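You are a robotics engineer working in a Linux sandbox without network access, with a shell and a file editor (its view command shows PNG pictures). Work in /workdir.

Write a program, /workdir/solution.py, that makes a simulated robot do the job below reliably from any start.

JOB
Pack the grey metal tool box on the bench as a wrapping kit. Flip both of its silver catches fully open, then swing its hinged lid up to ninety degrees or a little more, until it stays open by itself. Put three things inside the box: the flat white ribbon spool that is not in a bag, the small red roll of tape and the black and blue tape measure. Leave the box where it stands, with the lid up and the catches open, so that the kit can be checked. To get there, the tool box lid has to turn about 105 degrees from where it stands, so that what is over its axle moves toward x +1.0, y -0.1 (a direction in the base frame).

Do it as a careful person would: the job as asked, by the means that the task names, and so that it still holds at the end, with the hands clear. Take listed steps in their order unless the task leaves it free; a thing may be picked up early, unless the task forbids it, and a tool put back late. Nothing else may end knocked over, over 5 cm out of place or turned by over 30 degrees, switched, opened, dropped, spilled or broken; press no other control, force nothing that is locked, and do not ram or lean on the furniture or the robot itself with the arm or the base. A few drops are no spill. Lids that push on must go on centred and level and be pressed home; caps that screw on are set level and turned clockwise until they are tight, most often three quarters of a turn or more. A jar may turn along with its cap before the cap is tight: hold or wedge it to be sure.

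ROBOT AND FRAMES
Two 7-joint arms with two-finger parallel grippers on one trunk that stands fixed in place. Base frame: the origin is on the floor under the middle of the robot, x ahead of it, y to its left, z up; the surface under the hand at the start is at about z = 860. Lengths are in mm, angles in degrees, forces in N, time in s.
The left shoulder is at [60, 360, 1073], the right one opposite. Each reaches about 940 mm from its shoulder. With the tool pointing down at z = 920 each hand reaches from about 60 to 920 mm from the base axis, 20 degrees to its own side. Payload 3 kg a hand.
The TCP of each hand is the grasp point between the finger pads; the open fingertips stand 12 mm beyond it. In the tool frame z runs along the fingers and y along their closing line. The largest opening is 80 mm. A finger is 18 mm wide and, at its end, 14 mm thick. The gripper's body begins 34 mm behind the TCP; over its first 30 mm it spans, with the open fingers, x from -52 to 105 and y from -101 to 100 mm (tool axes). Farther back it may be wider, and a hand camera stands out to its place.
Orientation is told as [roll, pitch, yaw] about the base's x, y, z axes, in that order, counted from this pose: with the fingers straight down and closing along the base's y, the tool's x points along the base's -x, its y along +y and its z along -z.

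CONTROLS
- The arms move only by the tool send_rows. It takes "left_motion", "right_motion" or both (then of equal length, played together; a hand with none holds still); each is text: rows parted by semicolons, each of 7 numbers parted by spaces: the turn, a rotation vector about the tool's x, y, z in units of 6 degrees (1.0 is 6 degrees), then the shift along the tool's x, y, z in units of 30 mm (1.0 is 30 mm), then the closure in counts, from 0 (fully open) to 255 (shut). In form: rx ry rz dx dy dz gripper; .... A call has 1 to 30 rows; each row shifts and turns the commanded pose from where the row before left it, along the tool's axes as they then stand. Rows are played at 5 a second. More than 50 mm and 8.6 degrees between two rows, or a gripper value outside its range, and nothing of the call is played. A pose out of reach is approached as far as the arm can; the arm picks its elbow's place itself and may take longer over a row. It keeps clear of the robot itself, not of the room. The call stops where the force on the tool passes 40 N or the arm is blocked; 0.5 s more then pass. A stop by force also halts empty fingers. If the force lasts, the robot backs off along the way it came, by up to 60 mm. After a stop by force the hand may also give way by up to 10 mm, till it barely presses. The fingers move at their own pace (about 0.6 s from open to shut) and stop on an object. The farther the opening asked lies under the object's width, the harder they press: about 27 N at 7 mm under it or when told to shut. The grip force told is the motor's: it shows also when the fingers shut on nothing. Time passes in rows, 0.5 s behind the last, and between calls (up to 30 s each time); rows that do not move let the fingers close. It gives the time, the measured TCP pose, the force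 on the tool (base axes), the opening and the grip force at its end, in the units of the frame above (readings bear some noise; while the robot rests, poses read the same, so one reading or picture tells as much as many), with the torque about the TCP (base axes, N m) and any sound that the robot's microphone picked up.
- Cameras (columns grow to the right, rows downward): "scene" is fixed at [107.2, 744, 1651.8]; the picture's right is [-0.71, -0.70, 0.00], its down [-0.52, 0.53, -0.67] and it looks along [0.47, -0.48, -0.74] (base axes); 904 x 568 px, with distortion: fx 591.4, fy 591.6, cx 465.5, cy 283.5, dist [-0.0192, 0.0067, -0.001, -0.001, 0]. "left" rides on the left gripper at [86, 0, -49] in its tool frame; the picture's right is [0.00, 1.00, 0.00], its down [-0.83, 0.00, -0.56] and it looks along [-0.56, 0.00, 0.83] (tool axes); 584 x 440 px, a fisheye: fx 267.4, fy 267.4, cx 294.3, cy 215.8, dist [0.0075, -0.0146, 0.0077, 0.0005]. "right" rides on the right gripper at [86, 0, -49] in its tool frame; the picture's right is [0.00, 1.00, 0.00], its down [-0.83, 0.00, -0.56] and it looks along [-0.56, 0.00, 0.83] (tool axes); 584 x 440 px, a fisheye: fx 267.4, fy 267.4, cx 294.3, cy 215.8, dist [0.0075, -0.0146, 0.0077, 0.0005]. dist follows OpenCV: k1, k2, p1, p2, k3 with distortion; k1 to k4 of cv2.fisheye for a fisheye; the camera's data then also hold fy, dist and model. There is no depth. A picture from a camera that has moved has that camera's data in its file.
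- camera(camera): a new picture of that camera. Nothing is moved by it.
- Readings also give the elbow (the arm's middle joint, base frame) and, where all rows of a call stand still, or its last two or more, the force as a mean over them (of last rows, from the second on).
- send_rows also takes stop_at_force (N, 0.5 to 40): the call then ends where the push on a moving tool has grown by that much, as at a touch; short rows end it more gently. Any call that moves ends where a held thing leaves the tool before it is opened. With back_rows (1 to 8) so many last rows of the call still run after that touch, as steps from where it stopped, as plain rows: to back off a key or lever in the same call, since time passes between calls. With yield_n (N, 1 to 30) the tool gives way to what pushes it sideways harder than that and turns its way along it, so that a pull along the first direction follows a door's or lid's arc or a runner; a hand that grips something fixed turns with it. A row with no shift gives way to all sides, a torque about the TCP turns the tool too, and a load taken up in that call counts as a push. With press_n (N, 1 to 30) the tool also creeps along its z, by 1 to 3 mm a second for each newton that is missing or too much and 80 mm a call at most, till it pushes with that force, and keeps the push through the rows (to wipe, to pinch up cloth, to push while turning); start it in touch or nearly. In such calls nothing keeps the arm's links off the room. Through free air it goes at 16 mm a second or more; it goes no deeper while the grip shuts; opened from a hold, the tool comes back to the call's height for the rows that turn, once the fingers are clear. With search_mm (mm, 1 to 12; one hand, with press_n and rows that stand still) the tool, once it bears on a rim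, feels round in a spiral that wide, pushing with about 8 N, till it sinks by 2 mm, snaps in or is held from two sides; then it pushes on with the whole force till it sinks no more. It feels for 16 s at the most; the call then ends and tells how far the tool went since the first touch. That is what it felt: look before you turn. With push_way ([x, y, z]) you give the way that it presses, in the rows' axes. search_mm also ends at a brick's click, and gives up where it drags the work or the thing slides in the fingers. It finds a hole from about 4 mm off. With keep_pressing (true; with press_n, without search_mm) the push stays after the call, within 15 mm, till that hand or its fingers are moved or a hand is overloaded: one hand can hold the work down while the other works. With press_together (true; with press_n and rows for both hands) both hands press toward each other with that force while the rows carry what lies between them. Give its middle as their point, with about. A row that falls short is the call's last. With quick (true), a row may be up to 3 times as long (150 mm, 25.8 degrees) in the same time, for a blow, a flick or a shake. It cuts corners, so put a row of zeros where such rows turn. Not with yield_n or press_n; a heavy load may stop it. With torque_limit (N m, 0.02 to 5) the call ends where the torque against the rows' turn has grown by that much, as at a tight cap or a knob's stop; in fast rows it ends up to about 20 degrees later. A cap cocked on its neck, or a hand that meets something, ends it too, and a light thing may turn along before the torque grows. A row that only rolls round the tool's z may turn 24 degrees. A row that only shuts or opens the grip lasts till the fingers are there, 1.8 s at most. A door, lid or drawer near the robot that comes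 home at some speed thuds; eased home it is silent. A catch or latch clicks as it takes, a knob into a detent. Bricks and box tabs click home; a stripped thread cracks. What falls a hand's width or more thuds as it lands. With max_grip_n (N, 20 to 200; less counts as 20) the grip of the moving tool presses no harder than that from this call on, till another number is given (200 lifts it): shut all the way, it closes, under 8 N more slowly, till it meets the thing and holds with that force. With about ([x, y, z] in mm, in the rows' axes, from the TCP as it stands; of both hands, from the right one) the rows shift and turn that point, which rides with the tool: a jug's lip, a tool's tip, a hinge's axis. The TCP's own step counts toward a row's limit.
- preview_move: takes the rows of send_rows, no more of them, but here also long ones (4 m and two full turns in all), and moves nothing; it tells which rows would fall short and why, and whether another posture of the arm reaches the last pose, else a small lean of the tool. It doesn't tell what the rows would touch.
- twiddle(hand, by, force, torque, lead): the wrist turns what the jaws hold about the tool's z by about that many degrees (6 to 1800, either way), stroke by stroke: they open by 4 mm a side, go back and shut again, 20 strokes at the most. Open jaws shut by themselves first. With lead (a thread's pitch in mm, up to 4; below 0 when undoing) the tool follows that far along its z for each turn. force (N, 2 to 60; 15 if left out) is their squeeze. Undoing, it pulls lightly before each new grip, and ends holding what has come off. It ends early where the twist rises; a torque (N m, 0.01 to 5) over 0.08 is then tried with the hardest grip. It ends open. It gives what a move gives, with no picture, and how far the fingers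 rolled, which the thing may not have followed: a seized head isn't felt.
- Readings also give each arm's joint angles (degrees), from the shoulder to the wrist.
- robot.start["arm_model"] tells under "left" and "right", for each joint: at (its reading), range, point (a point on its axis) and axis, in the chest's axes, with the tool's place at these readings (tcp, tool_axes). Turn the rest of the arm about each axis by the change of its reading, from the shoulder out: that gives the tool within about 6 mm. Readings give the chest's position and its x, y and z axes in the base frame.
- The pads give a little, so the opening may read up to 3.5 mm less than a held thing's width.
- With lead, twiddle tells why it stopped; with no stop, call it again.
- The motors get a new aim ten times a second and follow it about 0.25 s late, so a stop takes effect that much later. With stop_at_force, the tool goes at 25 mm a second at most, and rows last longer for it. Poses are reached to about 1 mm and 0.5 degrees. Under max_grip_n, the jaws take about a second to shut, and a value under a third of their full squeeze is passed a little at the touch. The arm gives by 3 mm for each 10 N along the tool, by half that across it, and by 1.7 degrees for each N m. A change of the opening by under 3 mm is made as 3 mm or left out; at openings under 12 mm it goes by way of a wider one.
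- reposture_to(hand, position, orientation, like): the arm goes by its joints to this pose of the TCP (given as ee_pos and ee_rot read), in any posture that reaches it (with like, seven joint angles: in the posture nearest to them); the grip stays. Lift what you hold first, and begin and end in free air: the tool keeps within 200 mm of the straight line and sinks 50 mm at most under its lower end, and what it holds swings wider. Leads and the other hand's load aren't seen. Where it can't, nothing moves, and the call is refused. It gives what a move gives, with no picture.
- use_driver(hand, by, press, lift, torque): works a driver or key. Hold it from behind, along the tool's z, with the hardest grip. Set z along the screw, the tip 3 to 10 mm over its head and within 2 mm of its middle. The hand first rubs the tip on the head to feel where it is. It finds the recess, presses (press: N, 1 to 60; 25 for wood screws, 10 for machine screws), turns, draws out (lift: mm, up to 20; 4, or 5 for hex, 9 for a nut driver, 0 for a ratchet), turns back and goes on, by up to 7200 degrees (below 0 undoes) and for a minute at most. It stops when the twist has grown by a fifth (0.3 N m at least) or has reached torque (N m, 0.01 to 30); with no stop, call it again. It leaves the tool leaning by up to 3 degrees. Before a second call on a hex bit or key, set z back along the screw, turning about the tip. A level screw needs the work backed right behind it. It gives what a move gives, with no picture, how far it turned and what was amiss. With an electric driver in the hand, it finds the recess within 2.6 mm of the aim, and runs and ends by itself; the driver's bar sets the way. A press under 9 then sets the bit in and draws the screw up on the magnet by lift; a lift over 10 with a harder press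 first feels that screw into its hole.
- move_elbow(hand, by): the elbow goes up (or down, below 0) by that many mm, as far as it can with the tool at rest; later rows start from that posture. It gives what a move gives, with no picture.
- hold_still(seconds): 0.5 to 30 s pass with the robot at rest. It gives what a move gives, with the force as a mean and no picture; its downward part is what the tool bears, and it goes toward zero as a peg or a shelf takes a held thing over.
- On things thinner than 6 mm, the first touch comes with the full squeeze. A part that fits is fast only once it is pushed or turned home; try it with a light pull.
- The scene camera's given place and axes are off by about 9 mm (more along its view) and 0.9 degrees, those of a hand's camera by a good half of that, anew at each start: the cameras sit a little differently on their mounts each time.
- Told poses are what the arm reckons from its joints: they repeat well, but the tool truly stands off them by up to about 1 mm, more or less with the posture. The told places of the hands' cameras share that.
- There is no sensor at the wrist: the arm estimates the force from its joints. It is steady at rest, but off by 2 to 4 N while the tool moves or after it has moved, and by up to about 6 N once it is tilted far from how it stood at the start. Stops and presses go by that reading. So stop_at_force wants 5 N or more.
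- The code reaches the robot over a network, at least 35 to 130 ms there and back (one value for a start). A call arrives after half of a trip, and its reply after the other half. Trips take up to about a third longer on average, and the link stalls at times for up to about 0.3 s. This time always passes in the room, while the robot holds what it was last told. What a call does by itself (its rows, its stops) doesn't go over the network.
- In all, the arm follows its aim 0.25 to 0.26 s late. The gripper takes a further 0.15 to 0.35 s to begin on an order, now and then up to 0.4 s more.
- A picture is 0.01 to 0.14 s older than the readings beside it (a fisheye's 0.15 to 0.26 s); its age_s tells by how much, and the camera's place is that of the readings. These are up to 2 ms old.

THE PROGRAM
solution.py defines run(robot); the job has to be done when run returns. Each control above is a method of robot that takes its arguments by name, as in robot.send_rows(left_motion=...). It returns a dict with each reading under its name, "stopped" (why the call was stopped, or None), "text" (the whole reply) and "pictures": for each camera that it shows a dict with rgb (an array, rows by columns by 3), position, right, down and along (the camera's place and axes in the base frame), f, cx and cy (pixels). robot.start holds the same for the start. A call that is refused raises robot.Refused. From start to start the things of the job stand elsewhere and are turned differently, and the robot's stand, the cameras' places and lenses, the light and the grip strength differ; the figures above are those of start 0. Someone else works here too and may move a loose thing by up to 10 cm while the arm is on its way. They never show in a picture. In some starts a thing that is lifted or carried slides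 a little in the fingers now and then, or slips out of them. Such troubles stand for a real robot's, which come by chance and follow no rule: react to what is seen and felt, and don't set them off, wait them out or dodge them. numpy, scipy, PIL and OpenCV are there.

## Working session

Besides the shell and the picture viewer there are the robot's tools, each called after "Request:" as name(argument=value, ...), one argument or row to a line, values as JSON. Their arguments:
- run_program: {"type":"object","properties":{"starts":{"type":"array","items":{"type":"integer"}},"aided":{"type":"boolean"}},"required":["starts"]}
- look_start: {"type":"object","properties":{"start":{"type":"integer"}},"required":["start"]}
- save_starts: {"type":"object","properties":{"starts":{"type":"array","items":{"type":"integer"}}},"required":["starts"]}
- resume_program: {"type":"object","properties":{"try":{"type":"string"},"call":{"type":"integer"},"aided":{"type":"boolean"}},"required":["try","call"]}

Start 0 reads:
time_s: 0.0
left_ee_pos: [617.9, 243.9, 1238.3]
left_ee_rot: [0.0, 0.0, 0.0]
left_contact_force: [0.0, 0.0, 0.0]
left_torque: [0.0, 0.0, 0.0]
left_opening: 80.0
left_finger_force: 0.0
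left_joint angles: [6.3, 2.1, 5.6, 91.3, -0.2, 86.6, 11.9]
left_elbow: [151.9, 342.0, 1386.1]
right_ee_pos: [612.5, -271.2, 1286.2]
right_ee_rot: [0.1, 0.0, -0.1]
right_contact_force: [0.0, 0.0, 0.0]
right_torque: [0.0, 0.0, 0.0]
right_opening: 80.0
right_finger_force: 0.1
right_joint angles: [5.5, 2.1, 3.7, 84.2, -0.1, 93.7, 9.3]
right_elbow: [153.0, -346.0, 1385.9]
chest position: [0.0, 0.0, 1073.1]
chest axes: [[1.0, -0.0002, 0.0], [0.0002, 1.0, 0.0], [0.0, 0.0, 1.0]]
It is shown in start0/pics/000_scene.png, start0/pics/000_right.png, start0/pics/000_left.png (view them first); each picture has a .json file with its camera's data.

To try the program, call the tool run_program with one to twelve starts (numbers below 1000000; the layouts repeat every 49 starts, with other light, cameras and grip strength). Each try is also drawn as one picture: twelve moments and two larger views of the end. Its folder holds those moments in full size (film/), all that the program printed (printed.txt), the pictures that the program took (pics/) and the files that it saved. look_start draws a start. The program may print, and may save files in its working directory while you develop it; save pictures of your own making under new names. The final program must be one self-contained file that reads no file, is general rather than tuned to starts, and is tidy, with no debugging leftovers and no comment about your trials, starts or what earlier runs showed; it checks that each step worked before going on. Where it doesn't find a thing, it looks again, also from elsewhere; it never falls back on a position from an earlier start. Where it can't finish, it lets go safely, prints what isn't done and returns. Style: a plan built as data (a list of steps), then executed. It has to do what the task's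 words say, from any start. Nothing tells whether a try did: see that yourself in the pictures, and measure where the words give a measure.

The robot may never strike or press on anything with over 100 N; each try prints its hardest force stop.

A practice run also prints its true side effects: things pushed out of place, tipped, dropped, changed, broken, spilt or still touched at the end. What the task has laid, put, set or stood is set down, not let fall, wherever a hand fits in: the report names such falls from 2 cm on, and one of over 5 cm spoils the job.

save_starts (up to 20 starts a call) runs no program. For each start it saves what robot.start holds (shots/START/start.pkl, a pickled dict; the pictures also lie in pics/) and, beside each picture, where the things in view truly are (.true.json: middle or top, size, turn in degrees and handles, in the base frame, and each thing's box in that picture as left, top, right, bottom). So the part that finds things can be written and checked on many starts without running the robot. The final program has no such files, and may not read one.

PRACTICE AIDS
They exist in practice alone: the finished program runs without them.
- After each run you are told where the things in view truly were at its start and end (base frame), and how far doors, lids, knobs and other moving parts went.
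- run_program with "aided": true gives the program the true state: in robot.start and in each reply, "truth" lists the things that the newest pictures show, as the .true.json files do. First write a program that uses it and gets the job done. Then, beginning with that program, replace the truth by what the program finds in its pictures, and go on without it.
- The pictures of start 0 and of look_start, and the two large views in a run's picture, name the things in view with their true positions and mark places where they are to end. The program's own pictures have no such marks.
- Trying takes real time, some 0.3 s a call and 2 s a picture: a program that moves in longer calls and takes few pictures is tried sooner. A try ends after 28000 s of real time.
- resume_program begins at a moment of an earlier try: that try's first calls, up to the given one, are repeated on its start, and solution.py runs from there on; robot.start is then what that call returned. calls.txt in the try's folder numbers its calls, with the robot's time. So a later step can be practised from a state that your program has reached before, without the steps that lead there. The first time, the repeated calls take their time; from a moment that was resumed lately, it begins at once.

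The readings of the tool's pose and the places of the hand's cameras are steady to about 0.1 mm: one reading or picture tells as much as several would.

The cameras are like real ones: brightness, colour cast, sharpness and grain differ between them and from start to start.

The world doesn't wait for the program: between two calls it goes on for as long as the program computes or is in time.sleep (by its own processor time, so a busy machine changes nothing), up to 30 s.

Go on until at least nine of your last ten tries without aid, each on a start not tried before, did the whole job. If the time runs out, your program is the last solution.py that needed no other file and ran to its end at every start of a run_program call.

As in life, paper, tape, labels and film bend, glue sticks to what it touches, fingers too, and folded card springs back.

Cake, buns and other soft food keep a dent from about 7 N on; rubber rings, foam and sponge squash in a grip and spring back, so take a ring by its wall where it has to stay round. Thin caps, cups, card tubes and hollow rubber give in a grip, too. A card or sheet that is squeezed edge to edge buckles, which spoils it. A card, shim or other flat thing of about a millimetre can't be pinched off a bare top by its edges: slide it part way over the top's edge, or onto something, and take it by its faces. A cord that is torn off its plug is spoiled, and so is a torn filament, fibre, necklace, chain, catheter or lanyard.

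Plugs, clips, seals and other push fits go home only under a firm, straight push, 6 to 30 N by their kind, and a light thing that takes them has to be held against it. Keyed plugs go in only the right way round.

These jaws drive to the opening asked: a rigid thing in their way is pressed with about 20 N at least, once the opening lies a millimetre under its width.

```bash
cd /workdir; ls -laR . | head -50; cat start0/pics/*.json; nproc; free -g; python3 -c "import cv2, scipy, numpy; print(cv2.__version__, scipy.__version__, numpy.__version__)"; pip list 2>/dev/null
```

```text
.:
total 16
drwxr-xr-x  4 agent agent 4096 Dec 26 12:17 .
drwxr-xr-x 22 root  root  4096 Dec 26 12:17 ..
drwxr-xr-x  2 agent agent 4096 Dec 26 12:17 pics
drwxr-xr-x  3 agent agent 4096 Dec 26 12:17 start0

./pics:
total 8
drwxr-xr-x 2 agent agent 4096 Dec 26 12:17 .
drwxr-xr-x 4 agent agent 4096 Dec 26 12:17 ..

./start0:
total 12
drwxr-xr-x 3 agent agent 4096 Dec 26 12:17 .
drwxr-xr-x 4 agent agent 4096 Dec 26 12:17 ..
drwxr-xr-x 2 agent agent 4096 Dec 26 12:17 pics

./start0/pics:
total 1688
drwxr-xr-x 2 agent agent   4096 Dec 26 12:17 .
drwxr-xr-x 3 agent agent   4096 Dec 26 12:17 ..
-rw-r--r-- 1 agent agent    266 Jan  1  1970 000_left.json
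-rw-r--r-- 1 agent agent 418280 Jan  1  1970 000_left.png
-rw-r--r-- 1 agent agent    269 Jan  1  1970 000_right.json
-rw-r--r-- 1 agent agent 408703 Jan  1  1970 000_right.png
-rw-r--r-- 1 agent agent    271 Jan  1  1970 000_scene.json
-rw-r--r-- 1 agent agent 876066 Jan  1  1970 000_scene.png
{"position": [532.3, 243.1, 1287.8], "right": [-0.001, 1.0, 0.0007], "down": [0.827, 0.0005, 0.5623], "along": [0.5623, 0.0012, -0.827], "f": 267.4, "cx": 294.3, "cy": 215.8, "fy": 267.4, "dist": [0.0075, -0.0146, 0.0077, 0.0005], "model": "fisheye", "age_s": 0.239}{"position": [526.3, -271.3, 1335.5], "right": [-0.0003, 1.0, 0.0019], "down": [0.8264, -0.0008, 0.563], "along": [0.563, 0.0018, -0.8264], "f": 267.4, "cx": 294.3, "cy": 215.8, "fy": 267.4, "dist": [0.0075, -0.0146, 0.0077, 0.0005], "model": "fisheye", "age_s": 0.223}{"position": [107.2, 744.0, 1651.8], "right": [-0.7141, -0.7, 0.0], "down": [-0.5191, 0.5296, -0.6708], "along": [0.4696, -0.4791, -0.7416], "f": 591.4, "cx": 465.5, "cy": 283.5, "fy": 591.6, "dist": [-0.0192, 0.0067, -0.001, -0.001, 0], "model": "radial", "age_s": 0.08}2
               total        used        free      shared  buff/cache   available
Mem:               3           0           3           0           0           3
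Swap:              0           0           0
4.12.0 1.16.1 2.3.5
```

View /workdir/start0/pics/000_scene.png

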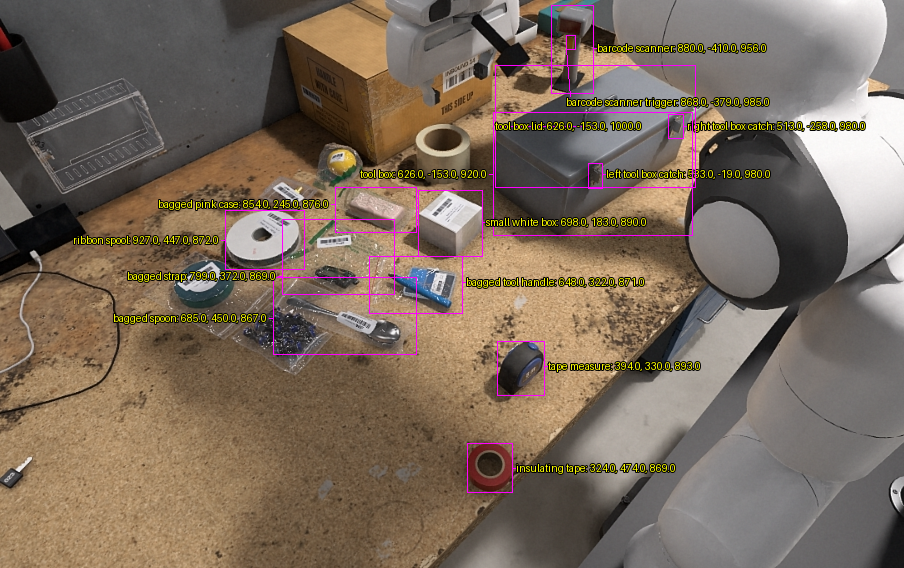

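View /workdir/start0/pics/000_right.png

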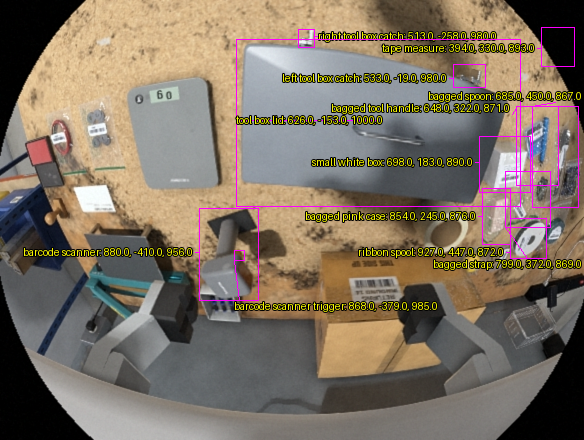

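View /workdir/start0/pics/000_left.png

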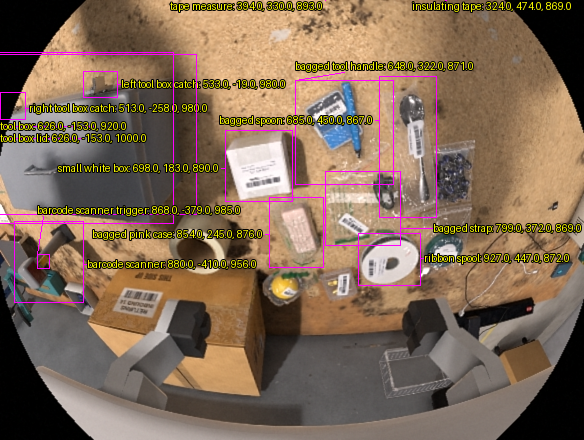

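Request:
save_starts(
  starts=[0,1,2,3,4,5,6,7,8,9,10,11,12,13,14,15,16,17,18,19],
)

```text
shots/0: start.pkl, pics/000_scene.true.json, pics/000_right.true.json, pics/000_left.true.json
shots/1: start.pkl, pics/000_scene.true.json, pics/000_right.true.json, pics/000_left.true.json
shots/2: start.pkl, pics/000_scene.true.json, pics/000_right.true.json, pics/000_left.true.json
shots/3: start.pkl, pics/000_scene.true.json, pics/000_right.true.json, pics/000_left.true.json
shots/4: start.pkl, pics/000_scene.true.json, pics/000_right.true.json, pics/000_left.true.json
shots/5: start.pkl, pics/000_scene.true.json, pics/000_right.true.json, pics/000_left.true.json
shots/6: start.pkl, pics/000_scene.true.json, pics/000_right.true.json, pics/000_left.true.json
shots/7: start.pkl, pics/000_scene.true.json, pics/000_right.true.json, pics/000_left.true.json
shots/8: start.pkl, pics/000_scene.true.json, pics/000_right.true.json, pics/000_left.true.json
shots/9: start.pkl, pics/000_scene.true.json, pics/000_right.true.json, pics/000_left.true.json
shots/10: start.pkl, pics/000_scene.true.json, pics/000_right.true.json, pics/000_left.true.json
shots/11: start.pkl, pics/000_scene.true.json, pics/000_right.true.json, pics/000_left.true.json
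shots/12: start.pkl, pics/000_scene.true.json, pics/000_right.true.json, pics/000_left.true.json
shots/13: start.pkl, pics/000_scene.true.json, pics/000_right.true.json, pics/000_left.true.json
shots/14: start.pkl, pics/000_scene.true.json, pics/000_right.true.json, pics/000_left.true.json
shots/15: start.pkl, pics/000_scene.true.json, pics/000_right.true.json, pics/000_left.true.json
shots/16: start.pkl, pics/000_scene.true.json, pics/000_right.true.json, pics/000_left.true.json
shots/17: start.pkl, pics/000_scene.true.json, pics/000_right.true.json, pics/000_left.true.json
shots/18: start.pkl, pics/000_scene.true.json, pics/000_right.true.json, pics/000_left.true.json
shots/19: start.pkl, pics/000_scene.true.json, pics/000_right.true.json, pics/000_left.true.json
```

```bash
cd /workdir; ls shots/0 shots/0/pics; cat shots/0/pics/000_scene.true.json; echo; python3 -c "
import pickle
s=pickle.load(open('shots/0/start.pkl','rb'))
for k,v in s.items():
    if k=='pictures':
        for c,p in v.items(): print(c,{a:(b if a!='rgb' else b.shape) for a,b in p.items()})
    else: print(k,':',v)
"
```

```text
shots/0:
pics
start.pkl

shots/0/pics:
000_left.json
000_left.png
000_left.true.json
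000_right.json
000_right.png
000_right.true.json
000_scene.json
000_scene.png
000_scene.true.json
{"time_s": 0.0, "things": [{"name": "left tool box catch", "centre": [533.0, -19.0, 980.0], "handles": [[525.0, -16.0, 985.0]], "moves": "turns", "axis": [-1.0, 0.08, 0.0], "pivot": [536.0, -25.0, 962.0], "now": 0.0, "shut_open": [0.0, 80.0], "box": [588, 163, 602, 188]}, {"name": "right tool box catch", "centre": [513.0, -258.0, 980.0], "handles": [[505.0, -255.0, 985.0]], "moves": "turns", "axis": [-1.0, 0.08, 0.0], "pivot": [516.0, -265.0, 962.0], "now": 0.0, "shut_open": [0.0, 80.0], "box": [668, 114, 683, 138]}, {"name": "tool box lid", "centre": [626.0, -153.0, 1000.0], "handles": [[626.0, -153.0, 1030.0]], "moves": "turns", "axis": [0.08, 1.0, 0.0], "pivot": [724.0, -161.0, 980.0], "now": -0.0, "shut_open": [0.0, 105.0], "box": [495, 65, 695, 187]}, {"name": "ribbon spool", "centre": [927.0, 447.0, 872.0], "size": [135.0, 135.0, 23.0], "yaw": -90.0, "tilt": 0, "foot_top_z": [860.0, 883.0], "box": [225, 210, 304, 269]}, {"name": "insulating tape", "centre": [324.0, 474.0, 869.0], "size": [62.0, 62.0, 19.0], "yaw": 180.0, "tilt": 0, "foot_top_z": [860.0, 879.0], "box": [467, 443, 512, 492]}, {"name": "tool box", "centre": [626.0, -153.0, 920.0], "size": [380.0, 190.0, 120.0], "yaw": -95.0, "tilt": 0, "foot_top_z": [860.0, 980.0], "box": [493, 112, 692, 235]}, {"name": "tape measure", "centre": [394.0, 330.0, 893.0], "size": [72.0, 32.0, 67.0], "yaw": -91.0, "tilt": 1, "foot_top_z": [860.0, 927.0], "box": [497, 341, 544, 395]}, {"name": "small white box", "centre": [698.0, 183.0, 890.0], "size": [84.0, 86.0, 61.0], "yaw": -81.0, "tilt": 0, "foot_top_z": [860.0, 921.0], "box": [418, 190, 482, 256]}, {"name": "bagged tool handle", "centre": [648.0, 322.0, 871.0], "size": [103.0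, 154.0, 23.0], "yaw": -54.0, "tilt": 0, "foot_top_z": [860.0, 883.0], "box": [369, 256, 462, 313]}, {"name": "barcode scanner trigger", "centre": [868.0, -379.0, 985.0], "handles": [[866.0, -371.0, 980.0]], "moves": "turns", "axis": [-0.94, -0.34, 0.0], "pivot": [870.0, -384.0, 1004.0], "now": -0.0, "shut_open": [0.0, 12.0], "box": [566, 35, 575, 49]}, {"name": "barcode scanner", "centre": [880.0, -410.0, 956.0], "size": [66.0, 115.0, 193.0], "yaw": -160.0, "tilt": 0, "foot_top_z": [860.0, 1053.0], "handles": [[881.0, -413.0, 935.0]], "box": [551, 5, 593, 93]}, {"name": "bagged spoon", "centre": [685.0, 450.0, 867.0], "size": [74.0, 263.0, 14.0], "yaw": -70.0, "tilt": 0, "foot_top_z": [860.0, 874.0], "box": [273, 277, 416, 354]}, {"name": "bagged pink case", "centre": [854.0, 245.0, 876.0], "size": [76.0, 159.0, 32.0], "yaw": -70.0, "tilt": 0, "foot_top_z": [860.0, 892.0], "box": [335, 187, 416, 232]}, {"name": "bagged strap", "centre": [799.0, 372.0, 869.0], "size": [142.0, 155.0, 18.0], "yaw": -78.0, "tilt": 0, "foot_top_z": [860.0, 878.0], "box": [282, 219, 394, 294]}]}
stopped : None
text : time_s: 0.0
left_ee_pos: [617.9, 243.9, 1238.3]
left_ee_rot: [0.0, 0.0, 0.0]
left_contact_force: [0.0, 0.0, 0.0]
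left_torque: [0.0, 0.0, 0.0]
left_opening: 80.0
left_finger_force: 0.0
left_joint angles: [6.3, 2.1, 5.6, 91.3, -0.2, 86.6, 11.9]
left_elbow: [151.9, 342.0, 1386.1]
right_ee_pos: [612.5, -271.2, 1286.2]
right_ee_rot: [0.1, 0.0, -0.1]
right_contact_force: [0.0, 0.0, 0.0]
right_torque: [0.0, 0.0, 0.0]
right_opening: 80.0
right_finger_force: 0.1
right_joint angles: [5.5, 2.1, 3.7, 84.2, -0.1, 93.7, 9.3]
right_elbow: [153.0, -346.0, 1385.9]
chest position: [0.0, 0.0, 1073.1]
chest axes: [[1.0, -0.0002, 0.0], [0.0002, 1.0, 0.0], [0.0, 0.0, 1.0]]
time_s : 0.0
left_ee_pos : [617.9, 243.9, 1238.3]
left_ee_rot : [0.0, 0.0, 0.0]
left_contact_force : [0.0, 0.0, 0.0]
left_torque : [0.0, 0.0, 0.0]
left_opening : 80.0
left_finger_force : 0.0
left_joint angles : [6.3, 2.1, 5.6, 91.3, -0.2, 86.6, 11.9]
left_elbow : [151.9, 342.0, 1386.1]
right_ee_pos : [612.5, -271.2, 1286.2]
right_ee_rot : [0.1, 0.0, -0.1]
right_contact_force : [0.0, 0.0, 0.0]
right_torque : [0.0, 0.0, 0.0]
right_opening : 80.0
right_finger_force : 0.1
right_joint angles : [5.5, 2.1, 3.7, 84.2, -0.1, 93.7, 9.3]
right_elbow : [153.0, -346.0, 1385.9]
chest position : [0.0, 0.0, 1073.1]
chest axes : [[1.0, -0.0002, 0.0], [0.0002, 1.0, 0.0], [0.0, 0.0, 1.0]]
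scene {'position': array([ 107.2,  744. , 1651.8]), 'right': array([-0.7141, -0.7   ,  0.    ]), 'down': array([-0.5191,  0.5296, -0.6708]), 'along': array([ 0.4696, -0.4791, -0.7416]), 'f': 591.4, 'cx': 465.5, 'cy': 283.5, 'fy': 591.6, 'dist': array([-0.0192,  0.0067, -0.001 , -0.001 ,  0.    ]), 'model': 'radial', 'age_s': 0.08, 'rgb': (568, 904, 3)}
right {'position': array([ 526.3, -271.3, 1335.5]), 'right': array([-3.0e-04,  1.0e+00,  1.9e-03]), 'down': array([ 8.264e-01, -8.000e-04,  5.630e-01]), 'along': array([ 0.563 ,  0.0018, -0.8264]), 'f': 267.4, 'cx': 294.3, 'cy': 215.8, 'fy': 267.4, 'dist': array([ 0.0075, -0.0146,  0.0077,  0.0005]), 'model': 'fisheye', 'age_s': 0.223, 'rgb': (440, 584, 3)}
left {'position': array([ 532.3,  243.1, 1287.8]), 'right': array([-1.e-03,  1.e+00,  7.e-04]), 'down': array([8.270e-01, 5.000e-04, 5.623e-01]), 'along': array([ 0.5623,  0.0012, -0.827 ]), 'f': 267.4, 'cx': 294.3, 'cy': 215.8, 'fy': 267.4, 'dist': array([ 0.0075, -0.0146,  0.0077,  0.0005]), 'model': 'fisheye', 'age_s': 0.239, 'rgb': (440, 584, 3)}
arm_model : {'left': {'at': [6.34, 2.08, 5.55, 91.34, -0.2, 86.64, 11.88], 'range': [[-164.0, 164.0], [-99.0, 99.0], [-164.0, 164.0], [6.0, 174.0], [-164.0, 164.0], [-33.0, 179.0], [-209.0, 119.0]], 'point': [[60.0, 360.0, 0.0], [60.0, 360.0, 0.0], [71.4, 358.7, 315.8], [152.1, 341.7, 312.8], [532.0, 261.9, 372.3], [532.0, 261.9, 372.3], [618.0, 243.8, 265.3]], 'axis': [[0.0, 0.0, -1.0], [0.1105, 0.9939, 0.0], [-0.0361, 0.004, -0.9993], [0.2061, 0.9785, -0.0035], [-0.9768, 0.2059, 0.0594], [0.2063, 0.9785, 0.0], [0.0008, -0.0001, 1.0]], 'slides': [False, False, False, False, False, False, False], 'tcp': [618.0, 243.8, 165.3], 'tool_axes': [[-1.0, 0.0005, 0.0008], [0.0005, 1.0, 0.0001], [-0.0008, 0.0001, -1.0]]}, 'right': {'at':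 [5.48, 2.08, 3.73, 84.2, -0.06, 93.7, 9.27], 'range': [[-164.0, 164.0], [-99.0, 99.0], [-164.0, 164.0], [6.0, 174.0], [-164.0, 164.0], [-33.0, 179.0], [-209.0, 119.0]], 'point': [[60.0, -360.0, 0.0], [60.0, -360.0, 0.0], [71.4, -358.9, 315.8], [152.8, -345.7, 312.8], [525.8, -285.5, 420.1], [525.8, -285.5, 420.1], [612.7, -271.2, 313.1]], 'axis': [[0.0, 0.0, 1.0], [-0.0955, 0.9954, 0.0], [0.0361, 0.0035, 0.9993], [-0.1601, 0.9871, 0.0024], [0.985, 0.1596, 0.065], [-0.16, 0.9871, 0.0012], [0.0002, 0.0013, -1.0]], 'slides': [False, False, False, False, False, False, False], 'tcp': [612.7, -271.1, 213.1], 'tool_axes': [[-1.0, 0.001, -0.0002], [0.001, 1.0, 0.0013], [0.0002, 0.0013, -1.0]]}}
```

View /workdir/shots/0/pics/000_scene.png

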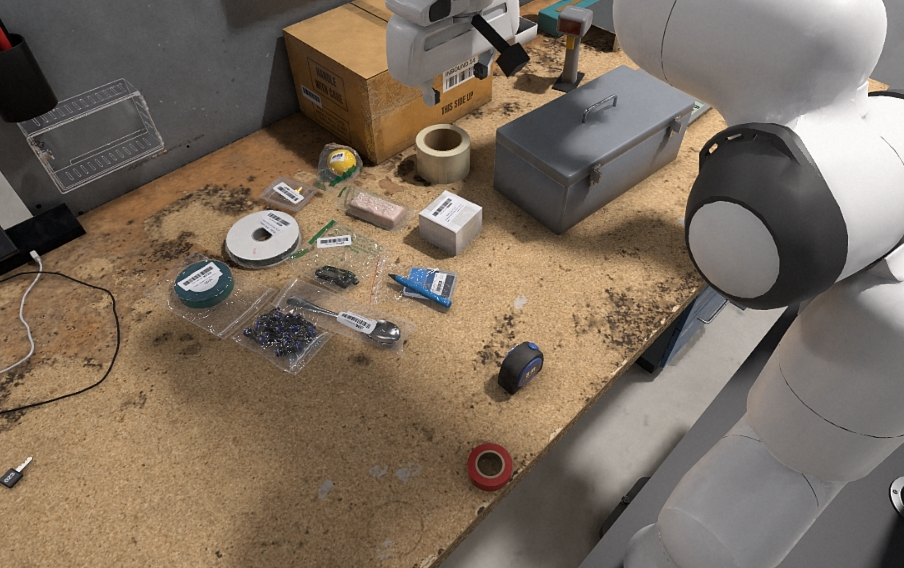

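Request:
save_starts(
  starts=[20,21,22,23,24,25,26,27,28,29,30,31,32,33,34,35,36,37,38,39],
)

```text
shots/20: start.pkl, pics/000_scene.true.json, pics/000_right.true.json, pics/000_left.true.json
shots/21: start.pkl, pics/000_scene.true.json, pics/000_right.true.json, pics/000_left.true.json
shots/22: start.pkl, pics/000_scene.true.json, pics/000_right.true.json, pics/000_left.true.json
shots/23: start.pkl, pics/000_scene.true.json, pics/000_right.true.json, pics/000_left.true.json
shots/24: start.pkl, pics/000_scene.true.json, pics/000_right.true.json, pics/000_left.true.json
shots/25: start.pkl, pics/000_scene.true.json, pics/000_right.true.json, pics/000_left.true.json
shots/26: start.pkl, pics/000_scene.true.json, pics/000_right.true.json, pics/000_left.true.json
shots/27: start.pkl, pics/000_scene.true.json, pics/000_right.true.json, pics/000_left.true.json
shots/28: start.pkl, pics/000_scene.true.json, pics/000_right.true.json, pics/000_left.true.json
shots/29: start.pkl, pics/000_scene.true.json, pics/000_right.true.json, pics/000_left.true.json
shots/30: start.pkl, pics/000_scene.true.json, pics/000_right.true.json, pics/000_left.true.json
shots/31: start.pkl, pics/000_scene.true.json, pics/000_right.true.json, pics/000_left.true.json
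shots/32: start.pkl, pics/000_scene.true.json, pics/000_right.true.json, pics/000_left.true.json
shots/33: start.pkl, pics/000_scene.true.json, pics/000_right.true.json, pics/000_left.true.json
shots/34: start.pkl, pics/000_scene.true.json, pics/000_right.true.json, pics/000_left.true.json
shots/35: start.pkl, pics/000_scene.true.json, pics/000_right.true.json, pics/000_left.true.json
shots/36: start.pkl, pics/000_scene.true.json, pics/000_right.true.json, pics/000_left.true.json
shots/37: start.pkl, pics/000_scene.true.json, pics/000_right.true.json, pics/000_left.true.json
shots/38: start.pkl, pics/000_scene.true.json, pics/000_right.true.json, pics/000_left.true.json
shots/39: start.pkl, pics/000_scene.true.json, pics/000_right.true.json, pics/000_left.true.json
```

Request:
save_starts(
  starts=[40,41,42,43,44,45,46,47,48,49,50,51,52,53,54,55,56,57,58,59],
)

```text
shots/40: start.pkl, pics/000_scene.true.json, pics/000_right.true.json, pics/000_left.true.json
shots/41: start.pkl, pics/000_scene.true.json, pics/000_right.true.json, pics/000_left.true.json
shots/42: start.pkl, pics/000_scene.true.json, pics/000_right.true.json, pics/000_left.true.json
shots/43: start.pkl, pics/000_scene.true.json, pics/000_right.true.json, pics/000_left.true.json
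shots/44: start.pkl, pics/000_scene.true.json, pics/000_right.true.json, pics/000_left.true.json
shots/45: start.pkl, pics/000_scene.true.json, pics/000_right.true.json, pics/000_left.true.json
shots/46: start.pkl, pics/000_scene.true.json, pics/000_right.true.json, pics/000_left.true.json
shots/47: start.pkl, pics/000_scene.true.json, pics/000_right.true.json, pics/000_left.true.json
shots/48: start.pkl, pics/000_scene.true.json, pics/000_right.true.json, pics/000_left.true.json
shots/49: start.pkl, pics/000_scene.true.json, pics/000_right.true.json, pics/000_left.true.json
shots/50: start.pkl, pics/000_scene.true.json, pics/000_right.true.json, pics/000_left.true.json
shots/51: start.pkl, pics/000_scene.true.json, pics/000_right.true.json, pics/000_left.true.json
shots/52: start.pkl, pics/000_scene.true.json, pics/000_right.true.json, pics/000_left.true.json
shots/53: start.pkl, pics/000_scene.true.json, pics/000_right.true.json, pics/000_left.true.json
shots/54: start.pkl, pics/000_scene.true.json, pics/000_right.true.json, pics/000_left.true.json
shots/55: start.pkl, pics/000_scene.true.json, pics/000_right.true.json, pics/000_left.true.json
shots/56: start.pkl, pics/000_scene.true.json, pics/000_right.true.json, pics/000_left.true.json
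shots/57: start.pkl, pics/000_scene.true.json, pics/000_right.true.json, pics/000_left.true.json
shots/58: start.pkl, pics/000_scene.true.json, pics/000_right.true.json, pics/000_left.true.json
shots/59: start.pkl, pics/000_scene.true.json, pics/000_right.true.json, pics/000_left.true.json
```

```bash
cd /workdir; mkdir -p dev; cat > dev/common.py <<'E'
import pickle, json, glob, numpy as np
def load(s):
    st=pickle.load(open(f'/workdir/shots/{s}/start.pkl','rb'))
    T={}
    for c in ('scene','left','right'):
        for t in json.load(open(f'/workdir/shots/{s}/pics/000_{c}.true.json'))['things']:
            T.setdefault(t['name'],dict(t,boxes={}))['boxes'][c]=t.get('box')
    return st,T
E
python3 - <<'E'
import sys; sys.path.insert(0,'dev')
from common import *
names=set()
for s in range(60):
    st,T=load(s)
    names|=set(T)
    def f(n):
        t=T.get(n)
        if not t: return 'None'
        return f"{[int(x) for x in t['centre']]} y{t['yaw']:.0f} t{t['tilt']}"+('' if 'scene' in t['boxes'] else '!')
    print(s,'B',f('tool box'),'S',f('ribbon spool'),'R',f('insulating tape'),'M',f('tape measure'),'L',[int(x) for x in st['left_ee_pos']],[int(x) for x in st['right_ee_pos']],[int(x) for x in st['pictures']['scene']['position']], st['chest position'][2])
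print(names)
E
```

```text
0 B [626, -153, 920] y-95 t0 S [927, 447, 872] y-90 t0 R [324, 474, 869] y180 t0 M [394, 330, 893] y-91 t1 L [617, 243, 1238] [612, -271, 1286] [107, 744, 1651] 1073.1
1 B [478, -245, 920] y61 t0 S [827, 397, 872] y-90 t0 R [423, 122, 869] y-88 t0 M [316, 82, 893] y-51 t1 L [481, 62, 1323] [455, -453, 1277] [1004, 452, 1838] 1072.9
2 B [541, -321, 920] y-97 t0 S [827, 297, 872] y-90 t0 R [366, 429, 869] y-167 t0 M [251, 132, 893] y126 t1 L [410, -11, 1310] [523, -459, 1254] [580, 833, 1583] 1073.1
3 B [685, -244, 920] y-11 t0 S [977, 396, 872] y-90 t0 R [509, 153, 869] y153 t0 M [460, -20, 893] y-114 t1 L [524, 100, 1276] [516, -441, 1257] [1203, -525, 1694] 1073.0
4 B [602, -237, 920] y-114 t0 S [927, 347, 872] y-90 t0 R [355, 423, 869] y-148 t0 M [374, 335, 893] y-177 t1 L [549, 96, 1298] [531, -254, 1223] [1044, 332, 1888] 1073.0
5 B [559, -277, 920] y17 t0 S [827, 347, 872] y-90 t0 R [397, 288, 869] y97 t0 M [228, 186, 893] y22 t1 L [484, -18, 1281] [500, -478, 1300] [1137, -262, 1792] 1073.1
6 B [538, -231, 920] y-85 t0 S [827, 297, 872] y-90 t0 R [359, 411, 869] y-89 t0 M [383, -15, 893] y-105 t1 L [556, 117, 1308] [543, -426, 1219] [1037, 712, 2052] 1072.9
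7 B [544, -199, 920] y-121 t0 S [877, 347, 872] y-90 t0 R [350, 388, 869] y-80 t0 M [396, 87, 893] y-37 t1 L [523, 142, 1286] [579, -374, 1228] [1119, -66, 1840] 1073.1
8 B [467, -276, 920] y117 t0 S [827, 347, 872] y-90 t0 R [329, 389, 869] y-41 t0 M [315, 215, 893] y-37 t1 L [558, 39, 1244] [458, -448, 1294] [1068, -533, 1703] 1073.2
9 B [499, -301, 920] y18 t0 S [827, 397, 872] y-90 t0 R [302, 349, 869] y41 t0 M [397, 8, 893] y-22 t1 L [559, 1, 1241] [390, -494, 1245] [1095, -438, 1766] 1072.9
10 B [671, -250, 920] y176 t0 S [877, 397, 872] y-90 t0 R [301, 326, 869] y107 t0 M [359, -79, 893] y43 t1 L [539, 83, 1240] [524, -280, 1220] [753, 857, 1562] 1073.0
11 B [508, -381, 920] y175 t0 S [827, 297, 872] y-90 t0 R [327, 297, 869] y94 t0 M [279, 110, 893] y-46 t1 L [482, -48, 1294] [394, -475, 1290] [944, 306, 1875] 1073.1
12 B [656, -265, 920] y175 t0 S [877, 397, 872] y-90 t0 R [442, 478, 869] y-103 t0 M [278, 257, 893] y99 t1 L [479, 79, 1263] [450, -300, 1234] [640, 790, 1737] 1073.0
13 B [605, -216, 920] y-64 t0 S [927, 347, 872] y-90 t0 R [343, 428, 869] y89 t0 M [346, 310, 893] y-107 t1 L [589, 90, 1238] [547, -369, 1235] [1144, -1345, 1978] 1073.2
14 B [638, -240, 920] y178 t0 S [827, 397, 872] y-90 t0 R [270, 342, 869] y-118 t0 M [220, 236, 893] y-146 t1 L [479, 78, 1280] [513, -254, 1283] [1025, 515, 1747] 1072.9
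15 B [579, -236, 920] y0 t0 S [877, 397, 872] y-90 t0 R [419, 378, 869] y132 t0 M [478, 29, 893] y62 t1 L [474, 99, 1306] [529, -388, 1295] [816, -662, 1702] 1072.7
16 B [523, -358, 920] y-80 t0 S [877, 297, 872] y-90 t0 R [430, 400, 869] y104 t0 M [296, 102, 893] y74 t1 L [530, -10, 1256] [489, -435, 1228] [1081, -834, 2015] 1073.1
17 B [564, -269, 920] y-65 t0 S [927, 347, 872] y-90 t0 R [463, 263, 869] y128 t0 M [423, 161, 893] y135 t1 L [522, 46, 1230] [440, -348, 1277] [821, -807, 1655] 1072.8
18 B [552, -278, 920] y-82 t0 S [877, 347, 872] y-90 t0 R [407, 135, 869] y88 t0 M [267, 43, 893] y-53 t1 L [557, 44, 1248] [472, -373, 1310] [981, -932, 2003] 1073.2
19 B [726, -207, 920] y180 t0 S [927, 447, 872] y-90 t0 R [333, 491, 869] y115 t0 M [341, 252, 893] y173 t1 L [470, 117, 1272] [548, -212, 1286] [1218, 1041, 1763] 1073.0
20 B [549, -232, 920] y12 t0 S [877, 397, 872] y-90 t0 R [333, 350, 869] y110 t0 M [354, 9, 893] y-96 t1 L [558, 45, 1243] [452, -315, 1300] [873, -711, 1597] 1073.1
21 B [633, -235, 920] y91 t0 S [927, 347, 872] y-90 t0 R [362, 451, 869] y46 t0 M [519, 97, 893] y-103 t1 L [482, 53, 1297] [428, -337, 1283] [1051, 639, 1800] 1072.9
22 B [554, -270, 920] y172 t0 S [877, 347, 872] y-90 t0 R [278, 227, 869] y-171 t0 M [414, 93, 893] y-90 t1 L [557, 54, 1258] [513, -377, 1220] [825, 665, 1709] 1073.1
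23 B [575, -240, 920] y-85 t0 S [827, 347, 872] y-90 t0 R [382, 109, 869] y-66 t0 M [358, 12, 893] y74 t1 L [557, 55, 1238] [492, -351, 1258] [292, -1023, 1891] 1073.0
24 B [617, -196, 920] y74 t0 S [927, 447, 872] y-90 t0 R [519, 133, 869] y-65 t0 M [330, 325, 893] y55 t1 L [518, 174, 1321] [459, -355, 1309] [1190, 635, 1648] 1073.1
25 B [501, -173, 920] y-1 t0 S [827, 397, 872] y-90 t0 R [368, 437, 869] y150 t0 M [218, 194, 893] y-4 t1 L [478, 80, 1253] [494, -361, 1314] [777, -712, 1642] 1073.0
26 B [582, -244, 920] y-21 t0 S [927, 447, 872] y-90 t0 R [394, 298, 869] y-81 t0 M [311, 144, 893] y-69 t1 L [475, 97, 1307] [423, -312, 1278] [944, -588, 1785] 1072.9
27 B [669, -272, 920] y-14 t0 S [927, 347, 872] y-90 t0 R [397, 470, 869] y-122 t0 M [513, 64, 893] y61 t1 L [481, 61, 1326] [426, -411, 1324] [1007, -511, 1856] 1073.1
28 B [531, -297, 920] y-74 t0 S [827, 347, 872] y-90 t0 R [266, 387, 869] y68 t0 M [243, -39, 893] y165 t1 L [484, -19, 1277] [482, -485, 1310] [401, 708, 1784] 1072.8
29 B [600, -183, 920] y93 t0 S [927, 347, 872] y-90 t0 R [327, 338, 869] y-73 t0 M [363, -55, 893] y45 t1 L [596, 89, 1230] [576, -355, 1225] [1170, 304, 1782] 1072.8
30 B [511, -330, 920] y-171 t0 S [877, 347, 872] y-90 t0 R [443, 239, 869] y86 t0 M [392, -42, 893] y170 t1 L [485, 12, 1312] [482, -392, 1296] [1184, 97, 1847] 1073.0
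31 B [619, -202, 920] y81 t0 S [927, 347, 872] y-90 t0 R [393, 433, 869] y11 t0 M [491, 49, 893] y15 t1 L [473, 106, 1325] [515, -280, 1328] [1215, -78, 1880] 1073.0
32 B [526, -390, 920] y5 t0 S [877, 297, 872] y-90 t0 R [401, 297, 869] y-156 t0 M [303, -116, 893] y161 t1 L [405, -64, 1271] [386, -405, 1318] [1086, -551, 1727] 1073.0
33 B [598, -151, 920] y92 t0 S [877, 397, 872] y-90 t0 R [292, 132, 869] y88 t0 M [414, 84, 893] y-26 t1 L [497, 126, 1248] [497, -279, 1266] [918, 601, 1763] 1073.2
34 B [555, -229, 920] y91 t0 S [827, 347, 872] y-90 t0 R [283, 468, 869] y-147 t0 M [229, -88, 893] y-149 t1 L [481, 60, 1318] [445, -325, 1314] [963, 681, 1639] 1073.0
35 B [595, -287, 920] y13 t0 S [827, 347, 872] y-90 t0 R [312, 439, 869] y-154 t0 M [369, 188, 893] y56 t1 L [478, 79, 1326] [452, -448, 1280] [169, -795, 1575] 1073.2
36 B [465, -255, 920] y-18 t0 S [827, 447, 872] y-90 t0 R [325, 394, 869] y-155 t0 M [261, 138, 893] y-16 t1 L [559, 13, 1242] [433, -353, 1224] [887, -655, 1662] 1073.2
37 B [522, -272, 920] y-67 t0 S [827, 297, 872] y-90 t0 R [221, 268, 869] y101 t0 M [297, -55, 893] y-35 t1 L [484, -20, 1306] [377, -367, 1253] [1013, -306, 1867] 1072.9
38 B [604, -253, 920] y170 t0 S [927, 447, 872] y-90 t0 R [502, 180, 869] y8 t0 M [307, 269, 893] y-83 t1 L [523, 104, 1248] [448, -258, 1279] [1203, 403, 1779] 1073.0
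39 B [514, -285, 920] y-113 t0 S [827, 347, 872] y-90 t0 R [356, 29, 869] y34 t0 M [285, 141, 893] y67 t1 L [556, 61, 1240] [493, -465, 1274] [46, -822, 1547] 1073.0
40 B [561, -292, 920] y-47 t0 S [927, 347, 872] y-90 t0 R [341, 479, 869] y58 t0 M [421, 30, 893] y178 t1 L [410, 0, 1329] [439, -443, 1220] [847, -715, 1808] 1073.2
41 B [565, -185, 920] y94 t0 S [827, 397, 872] y-90 t0 R [388, 363, 869] y-101 t0 M [434, 48, 893] y-5 t1 L [567, 180, 1321] [551, -297, 1233] [842, 771, 1633] 1073.1
42 B [531, -233, 920] y116 t0 S [877, 397, 872] y-90 t0 R [453, 127, 869] y-105 t0 M [280, 126, 893] y159 t1 L [619, 138, 1250] [593, -367, 1315] [1230, 715, 2015] 1072.9
43 B [564, -269, 920] y90 t0 S [927, 347, 872] y-90 t0 R [450, 422, 869] y-9 t0 M [318, 207, 893] y-92 t1 L [554, 73, 1241] [444, -337, 1224] [1179, 532, 1634] 1073.1
44 B [484, -155, 920] y122 t0 S [827, 397, 872] y-90 t0 R [255, 370, 869] y10 t0 M [251, -53, 893] y-105 t1 L [506, 130, 1255] [564, -323, 1241] [393, 883, 1615] 1073.0
45 B [592, -245, 920] y170 t0 S [827, 347, 872] y-90 t0 R [380, 130, 869] y71 t0 M [296, -90, 893] y-132 t1 L [471, 115, 1322] [443, -286, 1220] [740, 629, 1801] 1073.0
46 B [550, -202, 920] y98 t0 S [827, 347, 872] y-90 t0 R [368, 340, 869] y25 t0 M [238, 102, 893] y92 t1 L [512, 120, 1318] [489, -287, 1277] [549, 886, 1563] 1073.0
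47 B [488, -287, 920] y78 t0 S [827, 347, 872] y-90 t0 R [291, 216, 869] y41 t0 M [251, -97, 893] y-46 t1 L [483, 38, 1324] [351, -397, 1279] [1051, -312, 1867] 1073.0
48 B [588, -290, 920] y176 t0 S [927, 447, 872] y-90 t0 R [339, 388, 869] y47 t0 M [350, 295, 893] y-98 t1 L [478, 83, 1292] [540, -378, 1230] [1090, 687, 1684] 1073.1
49 B [626, -153, 920] y-95 t0 S [927, 447, 872] y-90 t0 R [324, 474, 869] y180 t0 M [394, 330, 893] y-91 t1 L [527, 268, 1290] [627, -297, 1262] [271, -712, 1592] 1073.1
50 B [478, -245, 920] y61 t0 S [827, 397, 872] y-90 t0 R [423, 122, 869] y-88 t0 M [316, 82, 893] y-51 t1 L [558, 46, 1249] [497, -458, 1323] [847, -710, 2196] 1072.9
51 B [541, -321, 920] y-97 t0 S [827, 297, 872] y-90 t0 R [366, 429, 869] y-167 t0 M [251, 132, 893] y126 t1 L [556, 62, 1260] [488, -388, 1274] [747, -785, 2144] 1073.0
52 B [685, -244, 920] y-11 t0 S [977, 396, 872] y-90 t0 R [509, 153, 869] y153 t0 M [460, -20, 893] y-114 t1 L [554, 80, 1266] [485, -431, 1313] [750, -703, 1777] 1072.8
53 B [602, -237, 920] y-114 t0 S [927, 347, 872] y-90 t0 R [355, 423, 869] y-148 t0 M [374, 335, 893] y-177 t1 L [512, 160, 1244] [498, -359, 1304] [842, 814, 1597] 1073.0
54 B [559, -277, 920] y17 t0 S [827, 347, 872] y-90 t0 R [397, 288, 869] y97 t0 M [228, 186, 893] y22 t1 L [481, 61, 1300] [477, -473, 1298] [1136, -379, 1740] 1072.9
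55 B [538, -231, 920] y-85 t0 S [827, 297, 872] y-90 t0 R [359, 411, 869] y-89 t0 M [383, -15, 893] y-105 t1 L [482, 49, 1296] [492, -409, 1238] [673, 553, 1844] 1073.0
56 B [544, -199, 920] y-121 t0 S [877, 347, 872] y-90 t0 R [350, 388, 869] y-80 t0 M [396, 87, 893] y-37 t1 L [586, 132, 1259] [572, -391, 1235] [1143, 393, 1713] 1073.1
57 B [467, -276, 920] y117 t0 S [827, 347, 872] y-90 t0 R [329, 389, 869] y-41 t0 M [315, 215, 893] y-37 t1 L [477, 89, 1314] [422, -347, 1234] [332, 1124, 1771] 1072.9
58 B [499, -301, 920] y18 t0 S [827, 397, 872] y-90 t0 R [302, 349, 869] y41 t0 M [397, 8, 893] y-22 t1 L [555, -50, 1236] [455, -434, 1323] [1214, 60, 1799] 1072.8
59 B [671, -250, 920] y176 t0 S [877, 397, 872] y-90 t0 R [301, 326, 869] y107 t0 M [359, -79, 893] y43 t1 L [575, 151, 1261] [424, -322, 1280] [1129, -123, 1851] 1073.2
{'parcel scale tare button', 'tool box', 'bagged tool handle', 'bagged spoon', 'barcode scanner trigger', 'parcel scale', 'insulating tape', 'ribbon spool', 'small white box', 'barcode scanner', 'packing tape roll', 'tool box lid', 'tape measure', 'left tool box catch', 'bagged strap', 'bagged pink case', 'right tool box catch'}
```

```bash
cd /workdir; python3 - <<'E'
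import cv2, numpy as np
for k in range(0,2):
    ims=[cv2.resize(cv2.imread(f'shots/{s}/pics/000_scene.png'),(603,379),interpolation=cv2.INTER_AREA) for s in range(1+k*9,10+k*9)]
    cv2.imwrite(f'dev/m{k}.png',np.vstack([np.hstack(ims[i*3:i*3+3]) for i in range(3)]))
E
```

```text
(no output)
```

View /workdir/dev/m0.png

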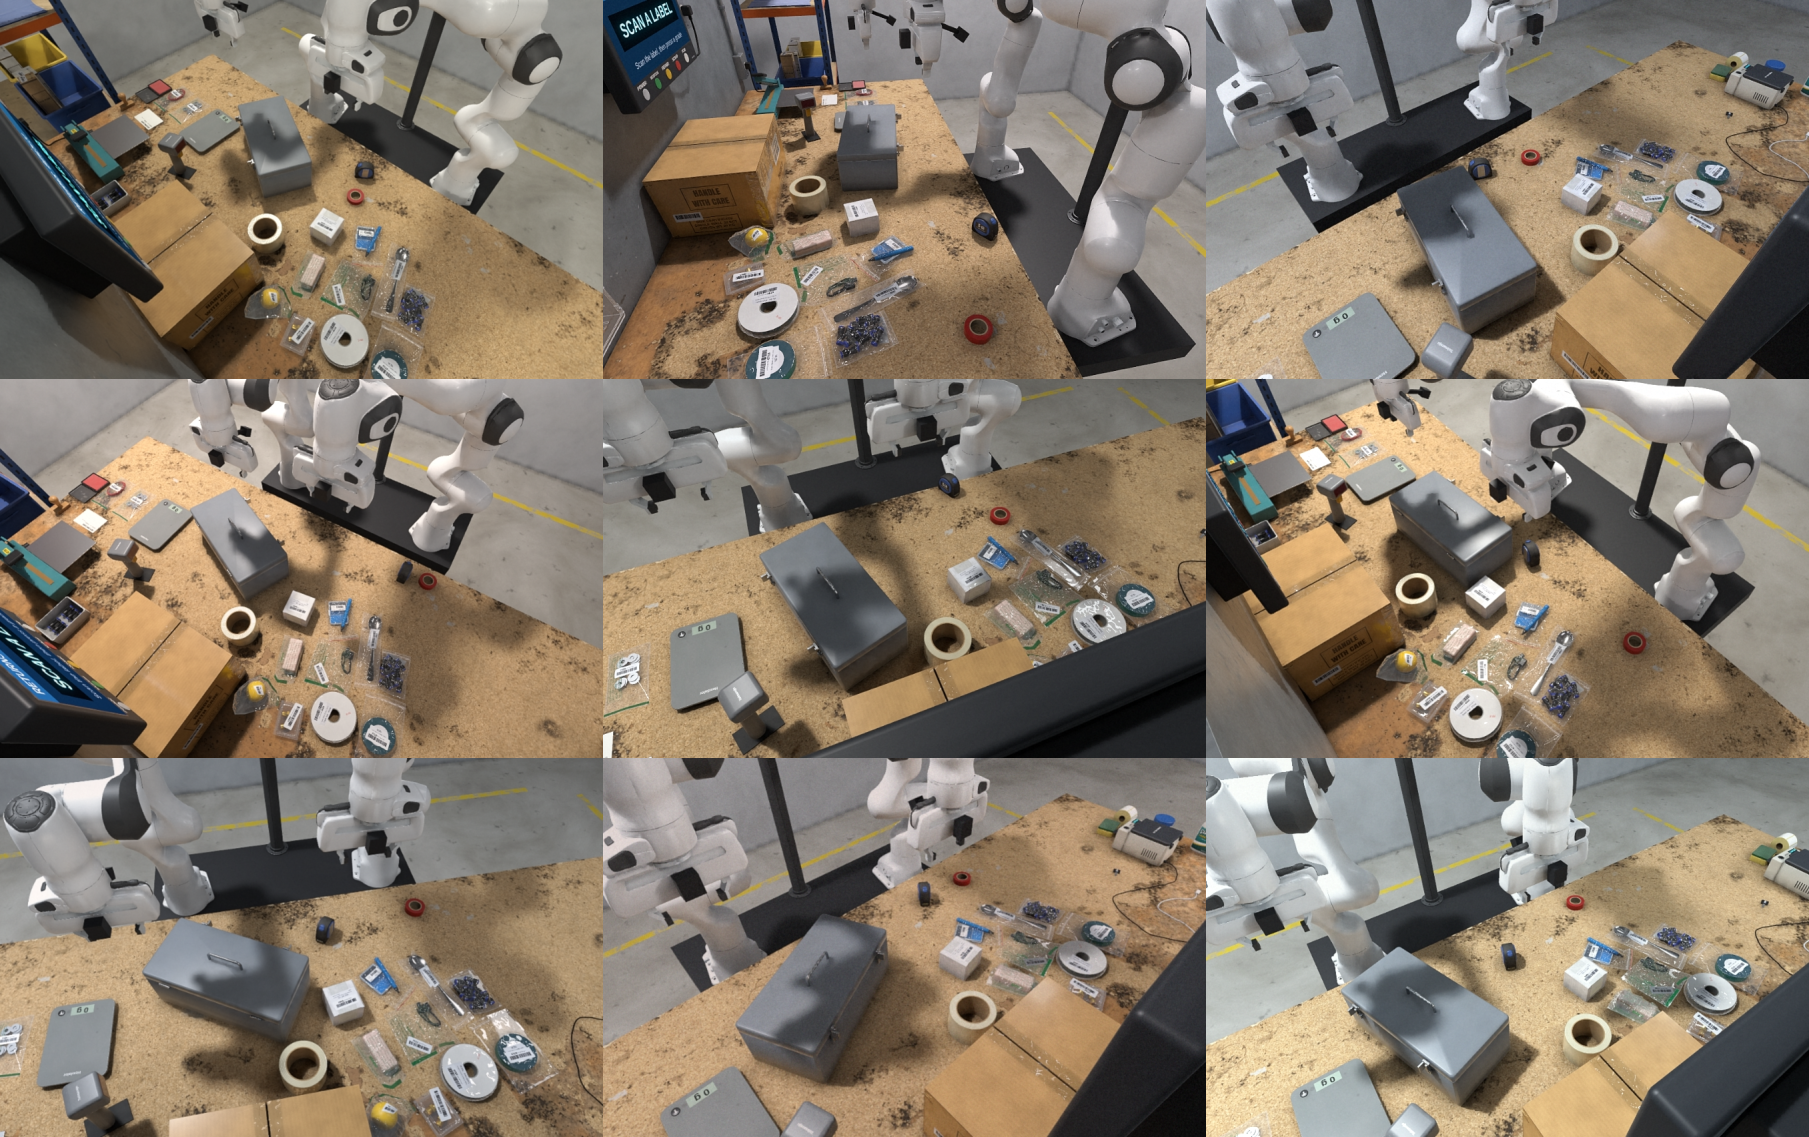

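```bash
cd /workdir; cat >> dev/common.py <<'E'
import cv2
def project(pic, P):
    P=np.asarray(P,float); d=P-pic['position']
    x,y,z=d@pic['right'],d@pic['down'],d@pic['along']
    k=pic['dist']
    if pic['model']=='fisheye':
        r=np.hypot(x,y)+1e-9; th=np.arctan2(r,z)
        s=th*(1+k[0]*th**2+k[1]*th**4+k[2]*th**6+k[3]*th**8)/r
        u,v=x*s,y*s
    else:
        x,y=x/z,y/z; r2=x*x+y*y; s=1+k[0]*r2+k[1]*r2*r2+k[4]*r2**3
        u=x*s+2*k[2]*x*y+k[3]*(r2+2*x*x); v=y*s+k[2]*(r2+2*y*y)+2*k[3]*x*y
    return np.stack([pic['cx']+pic['f']*u,pic['cy']+pic['fy']*v],-1)
E
python3 - <<'E'
import cv2, numpy as np
ims=[cv2.imread(f'shots/{s}/pics/000_scene.png') for s in (13,19,42,16)]
cv2.imwrite(f'dev/m0.png',np.vstack([np.hstack(ims[i*2:i*2+2]) for i in range(2)]))
E
```

```text
(no output)
```

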